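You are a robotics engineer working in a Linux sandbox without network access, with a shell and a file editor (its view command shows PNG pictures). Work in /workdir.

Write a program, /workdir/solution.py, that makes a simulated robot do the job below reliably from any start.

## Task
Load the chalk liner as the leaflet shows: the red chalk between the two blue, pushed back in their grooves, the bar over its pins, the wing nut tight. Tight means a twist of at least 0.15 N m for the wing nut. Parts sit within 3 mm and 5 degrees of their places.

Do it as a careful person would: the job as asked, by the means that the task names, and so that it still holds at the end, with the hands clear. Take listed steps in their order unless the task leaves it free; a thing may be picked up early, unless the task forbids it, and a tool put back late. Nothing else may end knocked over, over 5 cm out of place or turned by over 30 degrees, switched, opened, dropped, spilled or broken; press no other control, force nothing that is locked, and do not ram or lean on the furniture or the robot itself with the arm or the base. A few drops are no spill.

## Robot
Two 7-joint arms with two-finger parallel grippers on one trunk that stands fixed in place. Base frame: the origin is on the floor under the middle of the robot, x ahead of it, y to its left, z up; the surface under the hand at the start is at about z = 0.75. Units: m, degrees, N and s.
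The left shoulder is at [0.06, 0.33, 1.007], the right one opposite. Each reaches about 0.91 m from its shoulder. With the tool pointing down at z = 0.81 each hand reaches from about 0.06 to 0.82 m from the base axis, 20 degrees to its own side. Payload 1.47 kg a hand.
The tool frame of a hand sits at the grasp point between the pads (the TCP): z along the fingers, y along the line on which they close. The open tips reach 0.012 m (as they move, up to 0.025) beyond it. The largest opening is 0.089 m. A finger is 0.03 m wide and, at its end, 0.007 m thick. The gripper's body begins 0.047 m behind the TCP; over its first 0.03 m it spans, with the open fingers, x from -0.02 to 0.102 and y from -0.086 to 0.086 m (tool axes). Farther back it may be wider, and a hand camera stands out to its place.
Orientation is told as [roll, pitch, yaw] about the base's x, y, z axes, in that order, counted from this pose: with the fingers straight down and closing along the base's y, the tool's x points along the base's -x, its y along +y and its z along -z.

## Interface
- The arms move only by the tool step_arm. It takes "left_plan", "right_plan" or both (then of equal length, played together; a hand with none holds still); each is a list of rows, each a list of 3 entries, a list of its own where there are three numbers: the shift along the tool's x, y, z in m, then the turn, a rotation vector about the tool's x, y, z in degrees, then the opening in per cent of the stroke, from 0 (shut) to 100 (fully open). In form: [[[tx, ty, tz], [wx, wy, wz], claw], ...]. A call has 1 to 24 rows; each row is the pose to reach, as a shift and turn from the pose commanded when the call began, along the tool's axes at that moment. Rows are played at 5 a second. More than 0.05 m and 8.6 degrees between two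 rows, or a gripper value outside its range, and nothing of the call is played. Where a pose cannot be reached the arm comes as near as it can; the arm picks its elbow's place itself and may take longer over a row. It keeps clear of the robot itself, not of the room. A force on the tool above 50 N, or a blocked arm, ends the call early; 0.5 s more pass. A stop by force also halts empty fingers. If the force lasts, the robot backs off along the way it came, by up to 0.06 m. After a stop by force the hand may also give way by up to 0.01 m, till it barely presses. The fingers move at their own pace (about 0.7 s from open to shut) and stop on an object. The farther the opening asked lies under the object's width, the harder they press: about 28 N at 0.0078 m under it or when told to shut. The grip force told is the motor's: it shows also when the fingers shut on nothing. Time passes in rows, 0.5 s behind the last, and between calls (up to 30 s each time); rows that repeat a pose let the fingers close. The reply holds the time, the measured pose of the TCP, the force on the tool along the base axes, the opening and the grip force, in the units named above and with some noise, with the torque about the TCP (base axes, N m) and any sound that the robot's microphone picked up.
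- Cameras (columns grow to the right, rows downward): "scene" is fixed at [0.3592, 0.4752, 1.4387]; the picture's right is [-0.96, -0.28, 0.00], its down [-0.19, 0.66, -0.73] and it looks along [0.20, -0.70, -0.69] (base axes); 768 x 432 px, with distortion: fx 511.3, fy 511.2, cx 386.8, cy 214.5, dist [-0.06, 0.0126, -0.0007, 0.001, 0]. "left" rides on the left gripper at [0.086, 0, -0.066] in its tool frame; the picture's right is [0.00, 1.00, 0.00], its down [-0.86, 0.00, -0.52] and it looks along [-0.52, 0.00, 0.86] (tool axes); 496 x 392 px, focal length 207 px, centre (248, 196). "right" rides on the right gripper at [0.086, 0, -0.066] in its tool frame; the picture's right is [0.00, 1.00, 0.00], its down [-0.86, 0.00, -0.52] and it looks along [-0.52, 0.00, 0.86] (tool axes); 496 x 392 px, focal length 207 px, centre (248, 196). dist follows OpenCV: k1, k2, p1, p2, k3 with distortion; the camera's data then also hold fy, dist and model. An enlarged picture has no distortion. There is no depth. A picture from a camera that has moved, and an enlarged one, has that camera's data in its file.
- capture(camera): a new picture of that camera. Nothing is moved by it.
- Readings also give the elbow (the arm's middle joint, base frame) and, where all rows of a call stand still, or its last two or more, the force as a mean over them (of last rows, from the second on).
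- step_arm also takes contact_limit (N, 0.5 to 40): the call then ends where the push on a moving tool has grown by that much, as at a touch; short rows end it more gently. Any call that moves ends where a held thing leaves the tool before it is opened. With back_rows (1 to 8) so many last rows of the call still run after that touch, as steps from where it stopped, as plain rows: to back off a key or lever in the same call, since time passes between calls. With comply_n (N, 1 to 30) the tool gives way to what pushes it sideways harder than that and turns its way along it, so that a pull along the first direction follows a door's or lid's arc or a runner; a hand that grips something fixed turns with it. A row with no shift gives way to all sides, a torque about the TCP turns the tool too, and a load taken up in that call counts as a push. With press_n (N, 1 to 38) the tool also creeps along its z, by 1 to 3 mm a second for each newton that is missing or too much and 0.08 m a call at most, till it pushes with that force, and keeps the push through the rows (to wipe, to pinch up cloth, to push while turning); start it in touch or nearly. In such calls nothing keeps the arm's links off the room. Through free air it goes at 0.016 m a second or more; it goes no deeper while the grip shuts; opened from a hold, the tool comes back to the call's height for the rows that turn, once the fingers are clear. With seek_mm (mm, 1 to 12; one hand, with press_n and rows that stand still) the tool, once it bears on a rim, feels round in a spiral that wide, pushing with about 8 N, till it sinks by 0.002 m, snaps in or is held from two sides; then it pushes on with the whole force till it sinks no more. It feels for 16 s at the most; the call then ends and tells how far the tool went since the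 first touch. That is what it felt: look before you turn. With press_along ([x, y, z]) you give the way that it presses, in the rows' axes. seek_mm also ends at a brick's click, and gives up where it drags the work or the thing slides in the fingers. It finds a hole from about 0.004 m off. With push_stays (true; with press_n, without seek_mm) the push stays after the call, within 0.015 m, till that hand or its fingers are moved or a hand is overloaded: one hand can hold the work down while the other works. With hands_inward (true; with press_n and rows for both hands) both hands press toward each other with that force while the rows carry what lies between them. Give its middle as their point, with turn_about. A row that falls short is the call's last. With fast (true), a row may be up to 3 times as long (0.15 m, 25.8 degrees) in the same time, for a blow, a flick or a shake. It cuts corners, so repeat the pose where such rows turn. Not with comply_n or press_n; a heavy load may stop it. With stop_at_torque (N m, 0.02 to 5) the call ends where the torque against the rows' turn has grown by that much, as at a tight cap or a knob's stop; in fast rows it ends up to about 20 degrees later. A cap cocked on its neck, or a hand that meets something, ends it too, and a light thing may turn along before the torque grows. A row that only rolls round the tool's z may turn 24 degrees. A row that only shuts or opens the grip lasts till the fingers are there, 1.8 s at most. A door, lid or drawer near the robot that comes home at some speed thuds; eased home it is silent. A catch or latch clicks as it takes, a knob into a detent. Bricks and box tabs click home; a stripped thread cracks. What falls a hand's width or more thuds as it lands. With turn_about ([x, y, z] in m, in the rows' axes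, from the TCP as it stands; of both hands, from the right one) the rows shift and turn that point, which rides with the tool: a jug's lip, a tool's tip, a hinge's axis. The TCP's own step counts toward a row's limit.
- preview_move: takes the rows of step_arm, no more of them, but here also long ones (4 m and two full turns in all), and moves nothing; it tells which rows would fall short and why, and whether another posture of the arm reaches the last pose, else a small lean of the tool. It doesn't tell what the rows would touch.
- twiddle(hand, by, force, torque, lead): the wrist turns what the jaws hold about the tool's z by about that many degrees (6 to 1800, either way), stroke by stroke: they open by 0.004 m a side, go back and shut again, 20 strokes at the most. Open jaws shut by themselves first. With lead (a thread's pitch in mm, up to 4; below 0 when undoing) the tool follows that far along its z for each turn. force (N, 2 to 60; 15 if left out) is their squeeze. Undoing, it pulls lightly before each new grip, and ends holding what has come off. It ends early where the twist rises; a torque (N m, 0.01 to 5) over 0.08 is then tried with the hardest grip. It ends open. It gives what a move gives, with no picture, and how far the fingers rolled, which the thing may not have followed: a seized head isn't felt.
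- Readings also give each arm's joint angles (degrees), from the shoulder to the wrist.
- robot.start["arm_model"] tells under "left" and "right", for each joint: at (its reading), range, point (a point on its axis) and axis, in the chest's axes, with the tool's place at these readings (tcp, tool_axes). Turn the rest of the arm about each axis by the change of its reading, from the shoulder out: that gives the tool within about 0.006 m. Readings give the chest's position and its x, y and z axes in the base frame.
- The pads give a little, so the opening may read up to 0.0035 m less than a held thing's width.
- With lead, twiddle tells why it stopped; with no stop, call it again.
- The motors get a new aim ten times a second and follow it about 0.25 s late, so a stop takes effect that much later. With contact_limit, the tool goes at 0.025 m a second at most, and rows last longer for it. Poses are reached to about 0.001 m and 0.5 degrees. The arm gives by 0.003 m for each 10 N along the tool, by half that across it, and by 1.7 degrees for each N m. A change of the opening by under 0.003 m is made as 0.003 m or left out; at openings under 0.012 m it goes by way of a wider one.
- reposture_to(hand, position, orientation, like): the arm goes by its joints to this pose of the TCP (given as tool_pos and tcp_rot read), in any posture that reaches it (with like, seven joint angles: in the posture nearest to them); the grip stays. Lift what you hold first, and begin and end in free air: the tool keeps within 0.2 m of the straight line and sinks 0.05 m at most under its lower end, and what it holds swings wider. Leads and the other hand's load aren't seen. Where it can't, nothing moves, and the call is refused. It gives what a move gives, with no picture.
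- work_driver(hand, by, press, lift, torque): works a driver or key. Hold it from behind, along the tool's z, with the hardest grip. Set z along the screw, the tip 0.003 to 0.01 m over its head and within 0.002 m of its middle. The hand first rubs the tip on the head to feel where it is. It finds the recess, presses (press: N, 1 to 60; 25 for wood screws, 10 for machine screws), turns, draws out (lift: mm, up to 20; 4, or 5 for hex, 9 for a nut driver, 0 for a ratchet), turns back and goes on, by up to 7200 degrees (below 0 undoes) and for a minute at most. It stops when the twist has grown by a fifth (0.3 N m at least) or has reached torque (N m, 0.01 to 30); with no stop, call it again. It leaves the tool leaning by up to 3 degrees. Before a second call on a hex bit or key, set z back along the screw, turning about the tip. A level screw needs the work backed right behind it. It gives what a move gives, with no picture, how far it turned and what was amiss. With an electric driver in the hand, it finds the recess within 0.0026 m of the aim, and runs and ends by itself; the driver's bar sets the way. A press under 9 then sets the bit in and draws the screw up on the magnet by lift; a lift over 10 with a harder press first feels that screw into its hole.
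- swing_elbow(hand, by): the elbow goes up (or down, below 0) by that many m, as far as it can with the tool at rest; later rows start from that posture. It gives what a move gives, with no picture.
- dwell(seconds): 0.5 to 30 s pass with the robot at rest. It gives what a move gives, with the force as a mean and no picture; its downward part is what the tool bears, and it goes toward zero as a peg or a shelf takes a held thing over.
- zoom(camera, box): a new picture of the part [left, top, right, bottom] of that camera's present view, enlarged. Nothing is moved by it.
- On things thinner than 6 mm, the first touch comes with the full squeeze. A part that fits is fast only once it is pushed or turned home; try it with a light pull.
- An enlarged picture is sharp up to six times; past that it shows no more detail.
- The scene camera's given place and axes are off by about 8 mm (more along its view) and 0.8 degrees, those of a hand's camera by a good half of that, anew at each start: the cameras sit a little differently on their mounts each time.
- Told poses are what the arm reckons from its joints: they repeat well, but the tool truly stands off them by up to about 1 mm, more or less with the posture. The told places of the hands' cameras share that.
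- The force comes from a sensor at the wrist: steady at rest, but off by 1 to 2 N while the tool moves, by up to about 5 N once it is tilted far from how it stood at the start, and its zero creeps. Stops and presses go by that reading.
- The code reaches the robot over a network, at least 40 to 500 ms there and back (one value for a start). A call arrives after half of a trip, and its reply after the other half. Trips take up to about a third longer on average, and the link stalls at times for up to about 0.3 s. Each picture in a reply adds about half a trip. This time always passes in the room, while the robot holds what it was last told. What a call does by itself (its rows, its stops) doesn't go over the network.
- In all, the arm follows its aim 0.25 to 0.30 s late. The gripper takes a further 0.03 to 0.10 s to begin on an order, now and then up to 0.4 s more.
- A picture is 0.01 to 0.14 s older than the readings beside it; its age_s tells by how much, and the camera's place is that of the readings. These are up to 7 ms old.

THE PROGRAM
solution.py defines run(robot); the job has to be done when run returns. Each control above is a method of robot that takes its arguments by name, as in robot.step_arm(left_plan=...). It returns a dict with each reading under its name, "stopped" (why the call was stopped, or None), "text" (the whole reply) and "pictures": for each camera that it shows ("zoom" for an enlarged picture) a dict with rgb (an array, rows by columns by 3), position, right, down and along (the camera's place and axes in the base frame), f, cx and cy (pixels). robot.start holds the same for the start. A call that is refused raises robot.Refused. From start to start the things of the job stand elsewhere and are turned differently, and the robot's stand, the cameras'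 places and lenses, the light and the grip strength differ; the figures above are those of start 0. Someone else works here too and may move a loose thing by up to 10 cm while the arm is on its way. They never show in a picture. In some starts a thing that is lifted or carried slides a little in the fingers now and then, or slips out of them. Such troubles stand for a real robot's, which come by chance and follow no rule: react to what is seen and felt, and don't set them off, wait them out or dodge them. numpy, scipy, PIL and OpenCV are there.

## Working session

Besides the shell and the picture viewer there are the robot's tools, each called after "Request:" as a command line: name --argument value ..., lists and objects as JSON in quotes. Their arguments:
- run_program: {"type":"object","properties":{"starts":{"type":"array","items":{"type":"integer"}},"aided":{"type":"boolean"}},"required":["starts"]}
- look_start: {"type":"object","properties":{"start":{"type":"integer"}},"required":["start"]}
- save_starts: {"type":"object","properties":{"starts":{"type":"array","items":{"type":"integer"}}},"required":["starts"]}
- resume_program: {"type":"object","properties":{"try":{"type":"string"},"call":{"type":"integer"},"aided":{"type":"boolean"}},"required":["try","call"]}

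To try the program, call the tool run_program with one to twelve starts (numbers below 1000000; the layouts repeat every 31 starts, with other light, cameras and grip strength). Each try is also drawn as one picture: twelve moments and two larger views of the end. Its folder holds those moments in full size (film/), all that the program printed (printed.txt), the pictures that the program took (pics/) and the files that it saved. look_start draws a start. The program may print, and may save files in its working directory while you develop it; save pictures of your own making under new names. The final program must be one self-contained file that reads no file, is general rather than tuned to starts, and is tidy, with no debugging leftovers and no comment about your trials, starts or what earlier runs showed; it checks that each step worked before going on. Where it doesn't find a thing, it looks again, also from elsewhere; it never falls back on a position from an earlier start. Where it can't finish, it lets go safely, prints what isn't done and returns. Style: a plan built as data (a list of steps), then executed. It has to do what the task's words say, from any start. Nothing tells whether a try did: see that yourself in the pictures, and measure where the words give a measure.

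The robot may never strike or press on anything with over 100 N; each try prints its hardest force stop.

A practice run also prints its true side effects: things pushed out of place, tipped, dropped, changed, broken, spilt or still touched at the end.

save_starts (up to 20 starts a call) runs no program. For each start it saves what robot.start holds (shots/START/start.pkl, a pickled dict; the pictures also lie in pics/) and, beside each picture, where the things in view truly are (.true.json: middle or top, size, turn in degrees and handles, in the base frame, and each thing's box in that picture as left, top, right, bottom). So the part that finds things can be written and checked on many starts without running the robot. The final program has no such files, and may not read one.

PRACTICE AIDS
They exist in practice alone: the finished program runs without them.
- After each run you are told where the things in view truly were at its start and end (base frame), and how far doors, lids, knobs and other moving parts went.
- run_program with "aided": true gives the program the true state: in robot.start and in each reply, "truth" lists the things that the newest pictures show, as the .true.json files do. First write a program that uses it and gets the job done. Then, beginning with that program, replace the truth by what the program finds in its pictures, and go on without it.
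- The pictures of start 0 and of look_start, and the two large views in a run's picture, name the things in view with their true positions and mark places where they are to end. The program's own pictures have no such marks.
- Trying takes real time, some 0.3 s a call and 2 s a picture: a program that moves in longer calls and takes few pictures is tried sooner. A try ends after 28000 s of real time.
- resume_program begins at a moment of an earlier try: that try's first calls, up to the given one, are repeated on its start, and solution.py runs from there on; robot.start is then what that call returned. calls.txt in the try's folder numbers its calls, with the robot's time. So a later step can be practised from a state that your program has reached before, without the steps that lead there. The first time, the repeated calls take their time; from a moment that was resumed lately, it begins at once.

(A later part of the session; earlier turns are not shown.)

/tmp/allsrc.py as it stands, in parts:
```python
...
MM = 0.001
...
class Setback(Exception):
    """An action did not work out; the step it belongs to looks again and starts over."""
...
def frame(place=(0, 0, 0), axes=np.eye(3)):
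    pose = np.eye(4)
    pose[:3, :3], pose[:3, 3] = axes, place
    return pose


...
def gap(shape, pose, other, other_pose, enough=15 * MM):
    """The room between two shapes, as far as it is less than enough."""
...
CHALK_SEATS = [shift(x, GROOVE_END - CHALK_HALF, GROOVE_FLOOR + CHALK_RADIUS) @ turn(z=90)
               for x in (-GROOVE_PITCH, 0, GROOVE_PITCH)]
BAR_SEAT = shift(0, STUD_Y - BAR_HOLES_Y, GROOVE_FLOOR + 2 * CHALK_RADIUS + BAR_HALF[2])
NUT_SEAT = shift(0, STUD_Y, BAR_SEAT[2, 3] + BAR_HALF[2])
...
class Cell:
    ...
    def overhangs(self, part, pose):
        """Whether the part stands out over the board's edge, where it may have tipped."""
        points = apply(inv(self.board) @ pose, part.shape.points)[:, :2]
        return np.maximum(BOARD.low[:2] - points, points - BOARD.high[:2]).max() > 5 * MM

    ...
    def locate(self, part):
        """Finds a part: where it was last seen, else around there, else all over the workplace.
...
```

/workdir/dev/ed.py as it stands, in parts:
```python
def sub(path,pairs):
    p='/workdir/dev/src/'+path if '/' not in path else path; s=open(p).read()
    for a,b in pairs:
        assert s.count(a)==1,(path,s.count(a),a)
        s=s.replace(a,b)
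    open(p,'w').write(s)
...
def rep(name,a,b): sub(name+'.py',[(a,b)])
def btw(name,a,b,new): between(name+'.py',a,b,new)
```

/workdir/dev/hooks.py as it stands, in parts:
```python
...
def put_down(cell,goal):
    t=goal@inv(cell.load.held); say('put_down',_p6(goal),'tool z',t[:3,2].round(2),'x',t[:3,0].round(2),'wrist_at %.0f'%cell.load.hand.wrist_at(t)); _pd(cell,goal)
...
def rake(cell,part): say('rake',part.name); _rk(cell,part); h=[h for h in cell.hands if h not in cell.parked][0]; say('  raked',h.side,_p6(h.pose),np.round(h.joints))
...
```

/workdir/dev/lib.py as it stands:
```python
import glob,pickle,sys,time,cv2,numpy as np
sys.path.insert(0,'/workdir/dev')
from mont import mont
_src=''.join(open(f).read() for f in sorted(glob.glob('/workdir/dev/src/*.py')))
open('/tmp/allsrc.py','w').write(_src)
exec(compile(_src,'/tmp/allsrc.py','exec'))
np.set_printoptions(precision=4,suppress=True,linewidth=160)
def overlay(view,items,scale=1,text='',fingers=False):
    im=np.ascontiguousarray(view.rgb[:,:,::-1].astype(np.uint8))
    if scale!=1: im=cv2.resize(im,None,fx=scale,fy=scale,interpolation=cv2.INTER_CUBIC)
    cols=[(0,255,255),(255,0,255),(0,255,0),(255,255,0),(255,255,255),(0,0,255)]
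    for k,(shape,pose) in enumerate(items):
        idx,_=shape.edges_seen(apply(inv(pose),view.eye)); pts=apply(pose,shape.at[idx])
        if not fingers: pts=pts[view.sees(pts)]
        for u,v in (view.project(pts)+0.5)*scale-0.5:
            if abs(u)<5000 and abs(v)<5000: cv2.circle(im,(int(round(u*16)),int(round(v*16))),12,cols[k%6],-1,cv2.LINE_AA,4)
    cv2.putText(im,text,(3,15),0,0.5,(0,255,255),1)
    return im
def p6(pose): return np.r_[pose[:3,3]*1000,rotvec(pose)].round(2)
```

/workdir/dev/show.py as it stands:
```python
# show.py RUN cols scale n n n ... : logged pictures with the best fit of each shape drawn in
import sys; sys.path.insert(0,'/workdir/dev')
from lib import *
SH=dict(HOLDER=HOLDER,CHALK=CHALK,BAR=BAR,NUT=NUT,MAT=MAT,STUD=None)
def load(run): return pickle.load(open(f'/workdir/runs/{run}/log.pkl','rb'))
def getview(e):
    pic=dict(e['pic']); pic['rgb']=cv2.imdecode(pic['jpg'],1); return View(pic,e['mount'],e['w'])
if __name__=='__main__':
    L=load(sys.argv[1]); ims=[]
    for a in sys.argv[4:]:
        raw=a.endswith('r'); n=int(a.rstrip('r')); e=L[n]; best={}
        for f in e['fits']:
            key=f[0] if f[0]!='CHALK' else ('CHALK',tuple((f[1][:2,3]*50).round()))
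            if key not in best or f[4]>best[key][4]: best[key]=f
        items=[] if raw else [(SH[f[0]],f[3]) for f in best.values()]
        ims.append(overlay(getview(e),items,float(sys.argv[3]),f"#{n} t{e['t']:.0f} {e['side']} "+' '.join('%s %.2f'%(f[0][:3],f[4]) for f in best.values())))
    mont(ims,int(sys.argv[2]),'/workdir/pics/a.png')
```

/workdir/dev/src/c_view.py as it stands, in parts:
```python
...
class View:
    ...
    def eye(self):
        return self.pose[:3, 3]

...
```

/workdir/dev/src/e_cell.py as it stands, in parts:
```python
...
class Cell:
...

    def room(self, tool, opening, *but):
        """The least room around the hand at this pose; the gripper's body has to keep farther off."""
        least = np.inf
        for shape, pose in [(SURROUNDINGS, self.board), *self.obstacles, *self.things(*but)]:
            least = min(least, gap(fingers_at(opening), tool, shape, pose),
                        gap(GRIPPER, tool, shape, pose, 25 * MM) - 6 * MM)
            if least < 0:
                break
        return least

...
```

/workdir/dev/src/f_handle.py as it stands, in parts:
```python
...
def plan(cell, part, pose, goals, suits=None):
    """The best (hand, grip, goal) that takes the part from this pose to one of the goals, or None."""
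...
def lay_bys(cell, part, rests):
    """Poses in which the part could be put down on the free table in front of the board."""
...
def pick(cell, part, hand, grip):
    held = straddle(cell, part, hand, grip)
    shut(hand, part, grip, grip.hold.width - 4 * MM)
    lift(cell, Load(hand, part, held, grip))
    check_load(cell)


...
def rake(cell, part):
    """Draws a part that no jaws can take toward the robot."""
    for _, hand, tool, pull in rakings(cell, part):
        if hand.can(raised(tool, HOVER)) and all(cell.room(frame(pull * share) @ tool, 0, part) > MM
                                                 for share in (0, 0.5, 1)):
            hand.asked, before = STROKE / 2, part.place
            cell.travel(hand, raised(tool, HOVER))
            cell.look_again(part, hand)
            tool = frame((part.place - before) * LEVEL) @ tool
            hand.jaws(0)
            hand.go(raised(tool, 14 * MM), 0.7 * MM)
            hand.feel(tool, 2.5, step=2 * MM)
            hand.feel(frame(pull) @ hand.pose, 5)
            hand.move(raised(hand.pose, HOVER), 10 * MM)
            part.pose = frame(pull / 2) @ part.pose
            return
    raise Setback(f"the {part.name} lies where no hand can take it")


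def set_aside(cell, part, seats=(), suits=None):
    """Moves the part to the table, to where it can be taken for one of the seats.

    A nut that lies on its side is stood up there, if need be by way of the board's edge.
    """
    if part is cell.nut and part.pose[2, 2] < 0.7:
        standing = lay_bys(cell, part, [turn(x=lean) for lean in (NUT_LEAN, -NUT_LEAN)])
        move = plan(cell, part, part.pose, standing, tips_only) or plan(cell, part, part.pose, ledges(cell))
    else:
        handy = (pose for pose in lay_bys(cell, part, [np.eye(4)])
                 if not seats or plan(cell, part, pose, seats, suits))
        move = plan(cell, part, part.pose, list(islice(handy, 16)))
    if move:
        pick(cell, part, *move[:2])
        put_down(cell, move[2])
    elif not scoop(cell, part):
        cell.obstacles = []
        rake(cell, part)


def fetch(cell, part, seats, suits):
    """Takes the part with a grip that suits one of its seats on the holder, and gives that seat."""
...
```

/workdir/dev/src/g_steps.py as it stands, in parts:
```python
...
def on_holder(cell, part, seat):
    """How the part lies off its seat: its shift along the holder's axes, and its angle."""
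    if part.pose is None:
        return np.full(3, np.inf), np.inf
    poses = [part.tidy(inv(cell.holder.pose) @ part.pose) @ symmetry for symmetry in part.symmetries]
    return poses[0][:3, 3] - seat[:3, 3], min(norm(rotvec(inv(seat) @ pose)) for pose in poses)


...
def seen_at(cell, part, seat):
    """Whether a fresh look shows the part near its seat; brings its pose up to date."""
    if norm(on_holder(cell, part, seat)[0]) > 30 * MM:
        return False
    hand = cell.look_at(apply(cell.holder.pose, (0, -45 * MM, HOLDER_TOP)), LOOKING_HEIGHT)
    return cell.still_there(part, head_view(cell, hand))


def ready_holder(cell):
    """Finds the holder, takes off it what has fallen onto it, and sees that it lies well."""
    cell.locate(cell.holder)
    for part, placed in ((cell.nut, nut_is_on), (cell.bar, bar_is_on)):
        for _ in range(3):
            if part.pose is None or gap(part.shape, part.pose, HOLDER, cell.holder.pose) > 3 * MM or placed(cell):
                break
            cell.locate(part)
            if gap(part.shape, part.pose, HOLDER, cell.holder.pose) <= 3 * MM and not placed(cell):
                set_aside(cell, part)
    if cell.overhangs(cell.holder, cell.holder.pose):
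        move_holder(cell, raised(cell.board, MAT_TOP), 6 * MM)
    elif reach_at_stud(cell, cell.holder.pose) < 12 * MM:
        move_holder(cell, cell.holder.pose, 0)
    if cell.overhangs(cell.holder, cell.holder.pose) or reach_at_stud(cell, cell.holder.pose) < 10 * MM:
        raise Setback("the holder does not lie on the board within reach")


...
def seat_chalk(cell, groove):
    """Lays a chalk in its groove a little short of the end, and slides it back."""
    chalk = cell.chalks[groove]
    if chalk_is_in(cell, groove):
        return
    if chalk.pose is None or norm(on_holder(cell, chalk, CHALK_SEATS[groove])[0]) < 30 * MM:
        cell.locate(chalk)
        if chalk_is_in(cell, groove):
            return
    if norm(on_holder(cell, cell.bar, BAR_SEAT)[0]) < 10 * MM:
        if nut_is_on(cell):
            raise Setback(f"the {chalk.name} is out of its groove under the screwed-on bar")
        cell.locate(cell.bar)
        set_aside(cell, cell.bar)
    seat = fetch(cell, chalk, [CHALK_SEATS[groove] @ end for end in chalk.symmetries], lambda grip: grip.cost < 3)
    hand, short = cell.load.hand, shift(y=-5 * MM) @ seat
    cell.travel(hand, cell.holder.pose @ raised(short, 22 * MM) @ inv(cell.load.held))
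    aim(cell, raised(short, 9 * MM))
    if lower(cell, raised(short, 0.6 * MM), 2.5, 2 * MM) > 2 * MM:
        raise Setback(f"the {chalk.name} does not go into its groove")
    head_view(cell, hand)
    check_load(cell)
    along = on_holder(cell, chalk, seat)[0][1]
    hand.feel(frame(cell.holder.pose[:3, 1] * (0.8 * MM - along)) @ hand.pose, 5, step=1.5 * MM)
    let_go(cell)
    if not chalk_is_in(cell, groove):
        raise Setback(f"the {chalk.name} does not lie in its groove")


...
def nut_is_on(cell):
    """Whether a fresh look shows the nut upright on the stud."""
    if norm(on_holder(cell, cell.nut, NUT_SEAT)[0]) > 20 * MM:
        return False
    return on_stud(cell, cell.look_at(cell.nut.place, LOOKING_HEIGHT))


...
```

```bash
cd /workdir; awk -F'[][]' '($2>409 && $2<452) || ($2>2097 && $2<2400)' runs/058_start46/trace.txt | grep -v "done:\|see holder\|held #" | cut -c1-200 | head -120
```

```text
[ 409.4] DROP 2 blue chalk [-20. -37.   7.  28.]
[ 410.6]   setback: dropped
[ 410.6] == make_safe ()
[ 413.6]   confirm blue chalk #52 True best 0.83 656.4 -11.1 784.5 0.0 0.0 -82.5
[ 413.6]   at -20.0 -38.9 21.0 0.1 0.2 -82.4
[ 413.6] == ready_holder ()
[ 416.0]   confirm holder #53 True best 0.82 676.7 27.2 763.4 -0.2 -0.1 -0.0
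[ 416.0] == seat_chalk (2,)
[ 418.4]   confirm blue chalk #54 True best 0.83 656.5 -11.1 784.5 -0.1 -0.1 -82.4
[ 418.4] scoop blue chalk
[ 418.4] rake blue chalk
[ 418.4]   setback: the blue chalk lies where no hand can take it
[ 418.4] == make_safe ()
[ 418.4] == ready_holder ()
[ 450.1]   confirm holder #55 True best 0.82 676.5 27.5 763.3 -0.1 -0.1 -0.0
[ 450.1] == seat_chalk (2,)
[ 451.8]   confirm blue chalk #56 True best 0.83 656.3 -10.9 784.4 -0.0 -0.0 -82.5
[ 451.8] scoop blue chalk
[ 451.8] rake blue chalk
[ 451.8]   setback: the blue chalk lies where no hand can take it
[ 451.8] == make_safe ()
[ 451.8] == ready_holder ()
[2098.1]   setback: dropped
[2098.1] == make_safe ()
[2101.3]   confirm red chalk #174 False best 0.00 663.2 -21.6 784.4 0.0 0.0 -43.4
[2117.7]   confirm red chalk #179 False best 0.32 727.2 404.0 755.4 -0.0 0.0 92.9
[2127.4]   confirm red chalk #184 True best 0.86 691.3 -145.1 767.3 -0.1 -0.0 -169.9
[2127.4]   at 14.6 -172.8 3.6 -0.2 0.2 -169.9
[2127.4] == ready_holder ()
[2130.1]   confirm holder #185 True best 0.74 675.5 27.3 763.1 0.1 0.0 0.7
[2130.1] == seat_chalk (2,)
[2131.7]   confirm blue chalk #186 True best 0.73 653.9 -13.0 784.2 0.1 0.1 -76.7
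[2131.7] pick blue chalk right cost 0.58 w 10.0 tool [661.7 -46.1 805.7] z [ 0.  0. -1.] x [-0.23  0.97  0.  ] held 34.0 -0.0 21.5 0.0 -179.9 0.0 [-104.   64.  115.  116.  -55.   99.  -69.]
[2144.4]   see blue chalk #187 True score 0.85 n 131 moved [ 2.2  0.1 -0.1] at 656.1 -12.8 784.1 0.4 0.5 -78.2
[2149.4]   see blue chalk #188 True score 0.77 n 128 moved [-0.2 -0.   0.1] at 655.9 -12.9 784.2 0.5 0.7 -78.2
[2167.8] SHORT right hand out of reach, approached as far as the arm can: row 1 (row 1: the arm is stretched; short by 0.004 m and 1.0 degrees) [28.8, 78.5, -15.5, 17.9, 2.1, 90.7, -63.7]
[2170.8]   lower ended 0.6 above
[2170.8]   setback: the holder is no longer where it was
[2170.8] == make_safe ()
[2172.6] SHORT right hand out of reach, approached as far as the arm can: row 2 (row 2: the arm is stretched; short by 0.008 m and 0.0 degrees) [28.3, 78.9, -12.3, 17.1, -0.9, 90.9, -63.6]
[2186.2] STOP right stopped in row 14 (right hand): the force on the tool changed by as much as was asked; the commanded pose now  at [512.2 142.5 778.2] F [ 0.4 -0.3 -0.5] M [-0.03  0.01 -0.01]
[2189.7] == ready_holder ()
[2196.4]   confirm holder #198 True best 0.74 658.3 35.1 763.2 -0.1 -0.1 -9.5
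[2196.4] == seat_chalk (2,)
[2198.8]   confirm blue chalk #199 True best 0.86 513.0 172.8 755.6 -0.1 -0.1 -91.0
[2198.8] pick blue chalk right cost 0.58 w 10.0 tool [512.4 138.8 777.3] z [ 0.  0. -1.] x [0.02 1.   0.  ] held 34.0 0.0 21.7 -0.0 179.8 0.0 [ 42.  49.   4.  62.  -4.  68. -94.]
[2203.6]   see blue chalk #200 True score 0.85 n 136 moved [-0.3 -0.3 -0.1] at 512.7 172.5 755.5 0.0 0.0 -90.9
[2208.5]   see blue chalk #201 True score 0.85 n 134 moved [ 0.  -0.2  0. ] at 512.7 172.3 755.5 0.0 0.0 -90.9
[2230.4]   lower ended 1.4 above
[2230.4]   on_holder blue chalk [ 0.44 -5.8   9.57] 12.3
[2235.6]   on_holder blue chalk [ 0.25  0.46 -0.13] 0.8
[2239.2]   see blue chalk #211 False score 0.39 n 112 moved [0. 0. 0.] at 682.5 -29.6 778.6 0.1 -0.2 -98.4
[2239.2]   setback: the blue chalk does not lie in its groove
[2239.2] == make_safe ()
[2239.2] == ready_holder ()
[2240.9]   confirm holder #212 True best 0.73 657.6 36.7 763.1 -0.1 -0.1 -9.2
[2240.9] == seat_chalk (2,)
[2240.9]   on_holder blue chalk [ 0.25  0.46 -0.13] 0.8
[2242.8]   see blue chalk #213 False score 0.37 n 119 moved [0. 0. 0.] at 682.6 -29.3 778.5 0.2 -0.2 -98.5
[2242.8]   on_holder blue chalk [ 0.25  0.46 -0.13] 0.8
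[2245.1]   confirm blue chalk #214 False best 0.36 682.6 -29.3 778.5 0.2 -0.2 -98.5
[2253.6]   confirm blue chalk #218 True best 0.53 682.7 7.3 788.3 0.0 -0.0 90.3
[2255.5]   confirm blue chalk #219 True best 0.80 682.7 7.5 788.6 11.2 -11.1 89.6
[2255.5] pick blue chalk right cost 0.68 w 10.0 tool [682.6  38.7 814.3] z [-0.    0.1  -0.99] x [ 0.   -0.99 -0.1 ] held 33.7 0.0 22.3 0.0 171.8 -0.0 [ 26.  53.  -3.  50.   2.  76. -76.]
[2263.0]   see blue chalk #220 True score 0.83 n 124 moved [-0.1  0.  -1.1] at 682.6 7.5 787.5 11.6 -11.6 89.5
[2268.1]   see blue chalk #221 True score 0.81 n 123 moved [ 0.  -0.   0.7] at 682.6 7.5 788.2 10.2 -10.2 89.7
[2287.2]   lower ended -0.5 above
[2287.2]   on_holder blue chalk [-0.43 -4.78  0.34] 0.4
[2292.2]   on_holder blue chalk [-0.12  0.63 -0.22] 0.4
[2295.3]   see blue chalk #229 True score 0.74 n 120 moved [ 0.2 -0.8  0.1] at 682.1 -29.9 778.2 0.0 0.0 -98.5
[2295.3]   on_holder blue chalk [ 0.24 -0.14 -0.11] 0.5
[2295.3] == seat_chalk (1,)
[2297.3]   confirm red chalk #230 True best 0.87 689.2 -139.1 767.3 -0.0 -0.0 -172.0
[2297.3] pick red chalk right cost 1.58 w 10.0 tool [ 722.9 -134.3  788.9] z [ 0.  0. -1.] x [0.99 0.14 0.  ] held -34.0 -0.0 21.6 0.0 180.0 -0.0 [ 14.  42.  -3.  73.   2.  65. -89.]
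[2302.7]   see red chalk #231 True score 0.88 n 132 moved [-0.3  0.1 -0. ] at 688.9 -138.9 767.3 0.2 0.0 -172.0
[2309.9] STOP right stopped in row 5 (right hand): the force on the tool changed by as much as was asked; the commanded pose now l at [ 722.5 -134.1  791.2] F [ 0.3  0.1 -0.3] M [-0.05 -0.02  0.01]
[2309.9]   setback: the fingers met something on their way down
[2309.9] == make_safe ()
[2311.4] == ready_holder ()
[2314.9]   confirm holder #232 True best 0.75 657.0 36.8 763.4 -0.1 0.0 -8.9
[2314.9] == seat_chalk (2,)
[2314.9]   on_holder blue chalk [ 0.24 -0.14 -0.11] 0.5
[2316.8]   see blue chalk #233 True score 0.77 n 131 moved [ 0.1 -0.1 -0.1] at 682.5 -29.9 778.3 -0.1 -0.1 -98.8
[2316.8]   on_holder blue chalk [ 0.33 -0.18 -0.23] 0.2
[2316.8] == seat_chalk (1,)
[2318.9]   confirm red chalk #234 True best 0.87 689.2 -139.1 767.3 0.2 0.0 -172.0
[2318.9] scoop red chalk
[2318.9] rake red chalk
[2345.8]   see red chalk #235 True score 0.88 n 72 moved [-0.1  0.3  0.1] at 689.1 -138.8 767.4 0.1 0.0 -172.0
[2354.6] STOP right stopped in row 12 (right hand): the force on the tool changed by as much as was asked; the commanded pose now  at [ 674.1 -121.9  800.5] F [-0.2 -1.1 -0.8] M [-0.05 -0.13  0.03]
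[2356.2]   raked right 674.4 -122.2 830.8 135.9 -78.1 44.5 [ 63.  54. -48.  85.   1.  51.  89.]
[2359.0]   confirm red chalk #236 True best 0.89 680.7 -124.3 767.3 0.1 0.0 -171.8
[2359.0] pick red chalk right cost 0.58 w 10.0 tool [ 647.  -129.1  788.9] z [ 0.  0. -1.] x [0.99 0.14 0.  ] held 34.0 0.0 21.6 0.0 -179.9 0.0 [ 43.  44. -30.  76.  22.  66.  71.]
[2363.5]   see red chalk #237 True score 0.80 n 136 moved [-0.3 -0.3 -0.1] at 680.3 -124.5 767.2 0.4 0.0 -171.8
[2368.4]   see red chalk #238 True score 0.63 n 134 moved [ 0.1 -0.3 -0. ] at 680.4 -124.9 767.2 0.5 0.0 -171.7
[2388.0] STOP right stopped in row 4 (right hand): the force on the tool changed by as much as was asked; the commanded pose now l at [618.1 -59.4 805.9] F [ 0.5  0.3 -0.3] M [-0.09 -0.05 -0.01]
[2388.0]   lower ended 4.7 above
[2388.0]   setback: the red chalk does not go into its groove
[2388.0] == make_safe ()
[2397.3] STOP right stopped in row 14 (right hand): the force on the tool changed by as much as was asked; the commanded pose now  at [503.2 144.2 776.7] F [ 0.1 -0.2 -0.2] M [-0.05  0.01  0.01]
```

```bash
cd /workdir; python3 dev/show.py 058_start46 4 0.8 53 54 186 195 196 197 209 211 213 219 242 244
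```

```text
(no output)
```

View /workdir/pics/a.png

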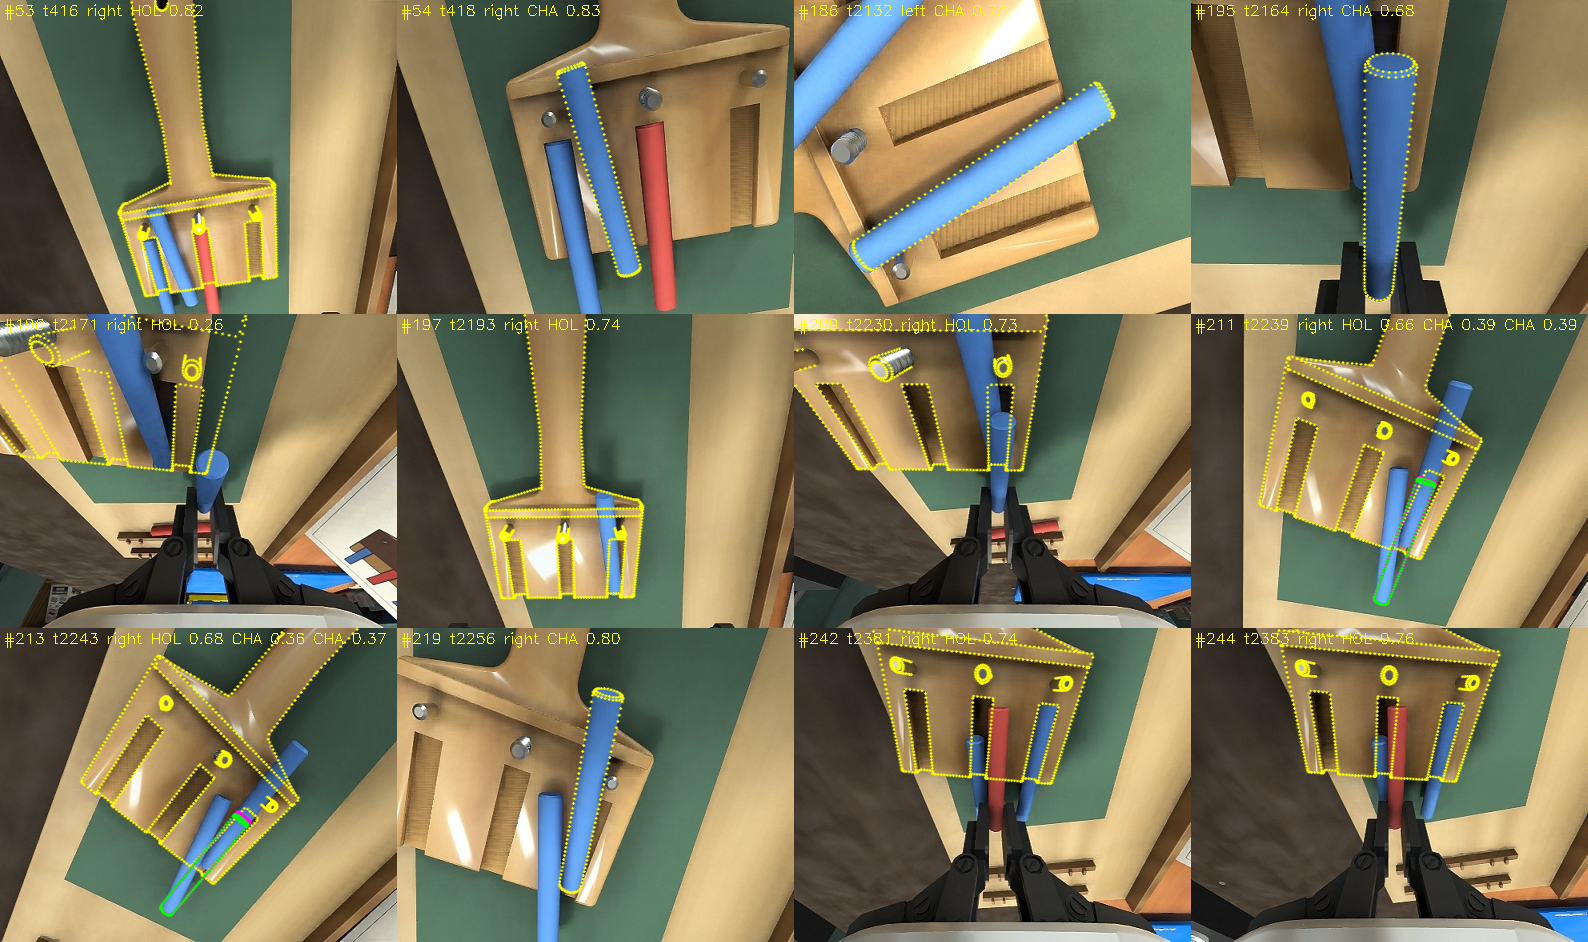

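```bash
cd /workdir; cat > /tmp/e.py <<'E'
import sys; sys.path.insert(0,'/workdir/dev')
from ed import *
rep('e_cell','''    def room(self, tool, opening, *but):''','''    def next_to(self, part, pose, within):
        """The other loose parts within that distance of this one at that pose, the nearest first."""
        gaps = {other: gap(part.shape, pose, other.shape, other.pose, 2 * within) for other in self.parts[1:]
                if other is not part and other.pose is not None}
        return sorted((other for other in gaps if gaps[other] < within), key=gaps.get)

    def room(self, tool, opening, *but):''')
rep('f_handle','''    """Draws a part that no jaws can take toward the robot."""''','''    """Draws a part that no jaws can take toward the robot; tells whether there was a way to."""''')
rep('f_handle','''            part.pose = frame(pull / 2) @ part.pose
            return
    raise Setback(f"the {part.name} lies where no hand can take it")
''','''            part.pose = frame(pull / 2) @ part.pose
            return True
    return False


def make_room(cell, part):
    """Frees a part that is hemmed in by taking a neighbour to the table, the bar first if it is on top."""
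    for other in cell.next_to(part, part.pose, 18 * MM):
        if part is not cell.bar and cell.bar in cell.next_to(other, other.pose, 2 * MM):
            other = cell.bar
        move = plan(cell, other, other.pose, lay_bys(cell, other, [np.eye(4)]))
        if move and norm(on_holder(cell, cell.nut, NUT_SEAT)[0][:2]) > 3 * MM:
            pick(cell, other, *move[:2])
            put_down(cell, move[2])
            cell.locate(part)
            set_aside(cell, part)
            raise Setback(f"the {other.name} had to make room for the {part.name}")
    raise Setback(f"the {part.name} lies where no hand can take it")
''')
rep('f_handle','''        cell.obstacles = []
        rake(cell, part)
''','''        cell.obstacles = []
        if not rake(cell, part):
            make_room(cell, part)
''')
btw('g_steps','def ready_holder(cell):','    if cell.overhangs(cell.holder, cell.holder.pose):','''def ready_holder(cell):
    """Finds the holder and what is on it, takes off a fallen nut or bar, and sees that it lies well."""
    def touches(part):
        return part in cell.next_to(cell.holder, cell.holder.pose, 3 * MM)

    cell.locate(cell.holder)
    for part, placed in ((cell.nut, nut_is_on), (cell.bar, bar_is_on)):
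        for _ in range(3):
            if not touches(part) or placed(cell):
                break
            cell.locate(part)
            if touches(part) and not placed(cell):
                set_aside(cell, part)
    for chalk, seat in zip(cell.chalks, CHALK_SEATS):
        if touches(chalk) and not seen_at(cell, chalk, seat):
            cell.locate(chalk)
''')
btw('g_steps','    if norm(on_holder(cell, cell.bar, BAR_SEAT)[0]) < 10 * MM:','    seat = fetch(cell, chalk','''    if nut_is_on(cell):
        raise Setback(f"the {chalk.name} is out of its groove under the screwed-on bar")
    for _ in range(6):
        for other in cell.next_to(chalk, cell.holder.pose @ CHALK_SEATS[groove], 14 * MM)[:1]:
            cell.locate(other)
            set_aside(cell, other)
''')
rep('g_steps','''    along = on_holder(cell, chalk, seat)[0][1]
''','''    _, along, up = on_holder(cell, chalk, seat)[0]
    if up > 4 * MM:
        raise Setback(f"the {chalk.name} lies on something over its groove")
''')
E
python3 /tmp/e.py; sed -i 's/^def rake(cell,part): say(.rake.,part.name); _rk(cell,part); .*$/def rake(cell,part):\n    r=_rk(cell,part); say("rake",part.name,r); return r/' dev/hooks.py; grep -n -A2 "def rake" dev/hooks.py; sed -n '/^def seat_chalk/,/^def bar_is_on/p' dev/src/g_steps.py
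```

```text
59:def rake(cell,part):
60-    r=_rk(cell,part); say("rake",part.name,r); return r
61-_oh=on_holder
def seat_chalk(cell, groove):
    """Lays a chalk in its groove a little short of the end, and slides it back."""
    chalk = cell.chalks[groove]
    if chalk_is_in(cell, groove):
        return
    if chalk.pose is None or norm(on_holder(cell, chalk, CHALK_SEATS[groove])[0]) < 30 * MM:
        cell.locate(chalk)
        if chalk_is_in(cell, groove):
            return
    if nut_is_on(cell):
        raise Setback(f"the {chalk.name} is out of its groove under the screwed-on bar")
    for _ in range(6):
        for other in cell.next_to(chalk, cell.holder.pose @ CHALK_SEATS[groove], 14 * MM)[:1]:
            cell.locate(other)
            set_aside(cell, other)
    seat = fetch(cell, chalk, [CHALK_SEATS[groove] @ end for end in chalk.symmetries], lambda grip: grip.cost < 3)
    hand, short = cell.load.hand, shift(y=-5 * MM) @ seat
    cell.travel(hand, cell.holder.pose @ raised(short, 22 * MM) @ inv(cell.load.held))
    aim(cell, raised(short, 9 * MM))
    if lower(cell, raised(short, 0.6 * MM), 2.5, 2 * MM) > 2 * MM:
        raise Setback(f"the {chalk.name} does not go into its groove")
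    head_view(cell, hand)
    check_load(cell)
    _, along, up = on_holder(cell, chalk, seat)[0]
    if up > 4 * MM:
        raise Setback(f"the {chalk.name} lies on something over its groove")
    hand.feel(frame(cell.holder.pose[:3, 1] * (0.8 * MM - along)) @ hand.pose, 5, step=1.5 * MM)
    let_go(cell)
    if not chalk_is_in(cell, groove):
        raise Setback(f"the {chalk.name} does not lie in its groove")


def bar_is_on(cell):
```

```bash
cd /workdir; ls dev dev/src; cat dev/build.sh dev/xb.sh; wc -l dev/src/*.py; cat dev/x14.py
```

```text
dev:
base.py
build.sh
collect.py
ed.py
hooks.py
lib.py
m_l.npy
m_r.npy
mont.py
mot0.py
orth.py
show.py
src
t_bar.py
t_cal.py
t_col.py
t_creep.py
t_far.py
t_find.py
t_find2.py
t_hold.py
t_ik.py
t_m.py
t_nut.py
t_nut2.py
t_ov.py
t_ov2.py
t_pale.py
t_plan.py
t_sl.py
t_snap.py
t_tilt.py
t_tumb.py
t_tumb2.py
t_why.py
tri.py
tri2.py
vis0.py
x1.py
x10.py
x11.py
x12.py
x13.py
x14.py
x2.py
x3.py
x4.py
x6.py
x7.py
x8.py
x9.py
x_base.py
x_head.py
xb.sh

dev/src:
a_geom.py
b_hand.py
c_view.py
d_parts.py
e_cell.py
f_handle.py
g_steps.py
z_plan.py
#!/bin/bash
cd /workdir
if [ "$1" = final ]; then cat dev/src/*.py > solution.py; else cat dev/src/*.py dev/hooks.py $1 > solution.py; fi
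python3 -c "import solution" && wc -l solution.py
#!/bin/bash
cd /workdir; cat dev/src/*.py dev/hooks.py dev/x_head.py $1 > solution.py; python3 -c "import solution"
  294 dev/src/a_geom.py
  167 dev/src/b_hand.py
  290 dev/src/c_view.py
  232 dev/src/d_parts.py
  278 dev/src/e_cell.py
  313 dev/src/f_handle.py
  440 dev/src/g_steps.py
   57 dev/src/z_plan.py
 2071 total
SEED=2
def _run(robot):
    cell=from_log(robot,'055_start46',15,243.7,['left'])
    cell.right.asked=STROKE; rnd=np.random.default_rng(SEED)
    for k in range(9):
        g=k%3; chalk=cell.chalks[g]
        def drop():
            seat=fetch(cell, chalk, [CHALK_SEATS[g] @ end for end in chalk.symmetries], lambda grip: grip.cost < 3)
            hand=cell.load.hand
            for _ in range(50):
                off=rnd.uniform((-45,-90,-60,25),(45,-10,60,45))
                goal=cell.holder.pose@frame(np.r_[off[0]*MM,off[1]*MM,seat[2,3]+off[3]*MM],rot(Z*off[2])@seat[:3,:3])
                if hand.can(raised(goal@inv(cell.load.held),0.03)): break
            cell.travel(hand, goal@inv(cell.load.held)); print('DROP',k,chalk.name,off.round())
            hand.jaws(25*MM); raise Setback('dropped')
        attempt(drop); t=NOW[0]; attempt(make_safe,cell)
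        if chalk.pose is not None: print('  at',_p6(inv(cell.holder.pose)@chalk.pose))
        go_on(cell,READY,"a blue chalk back in the near groove")
        print('  recovered in %.0f'%(NOW[0]-t), attempt(check_chalks,cell))
```

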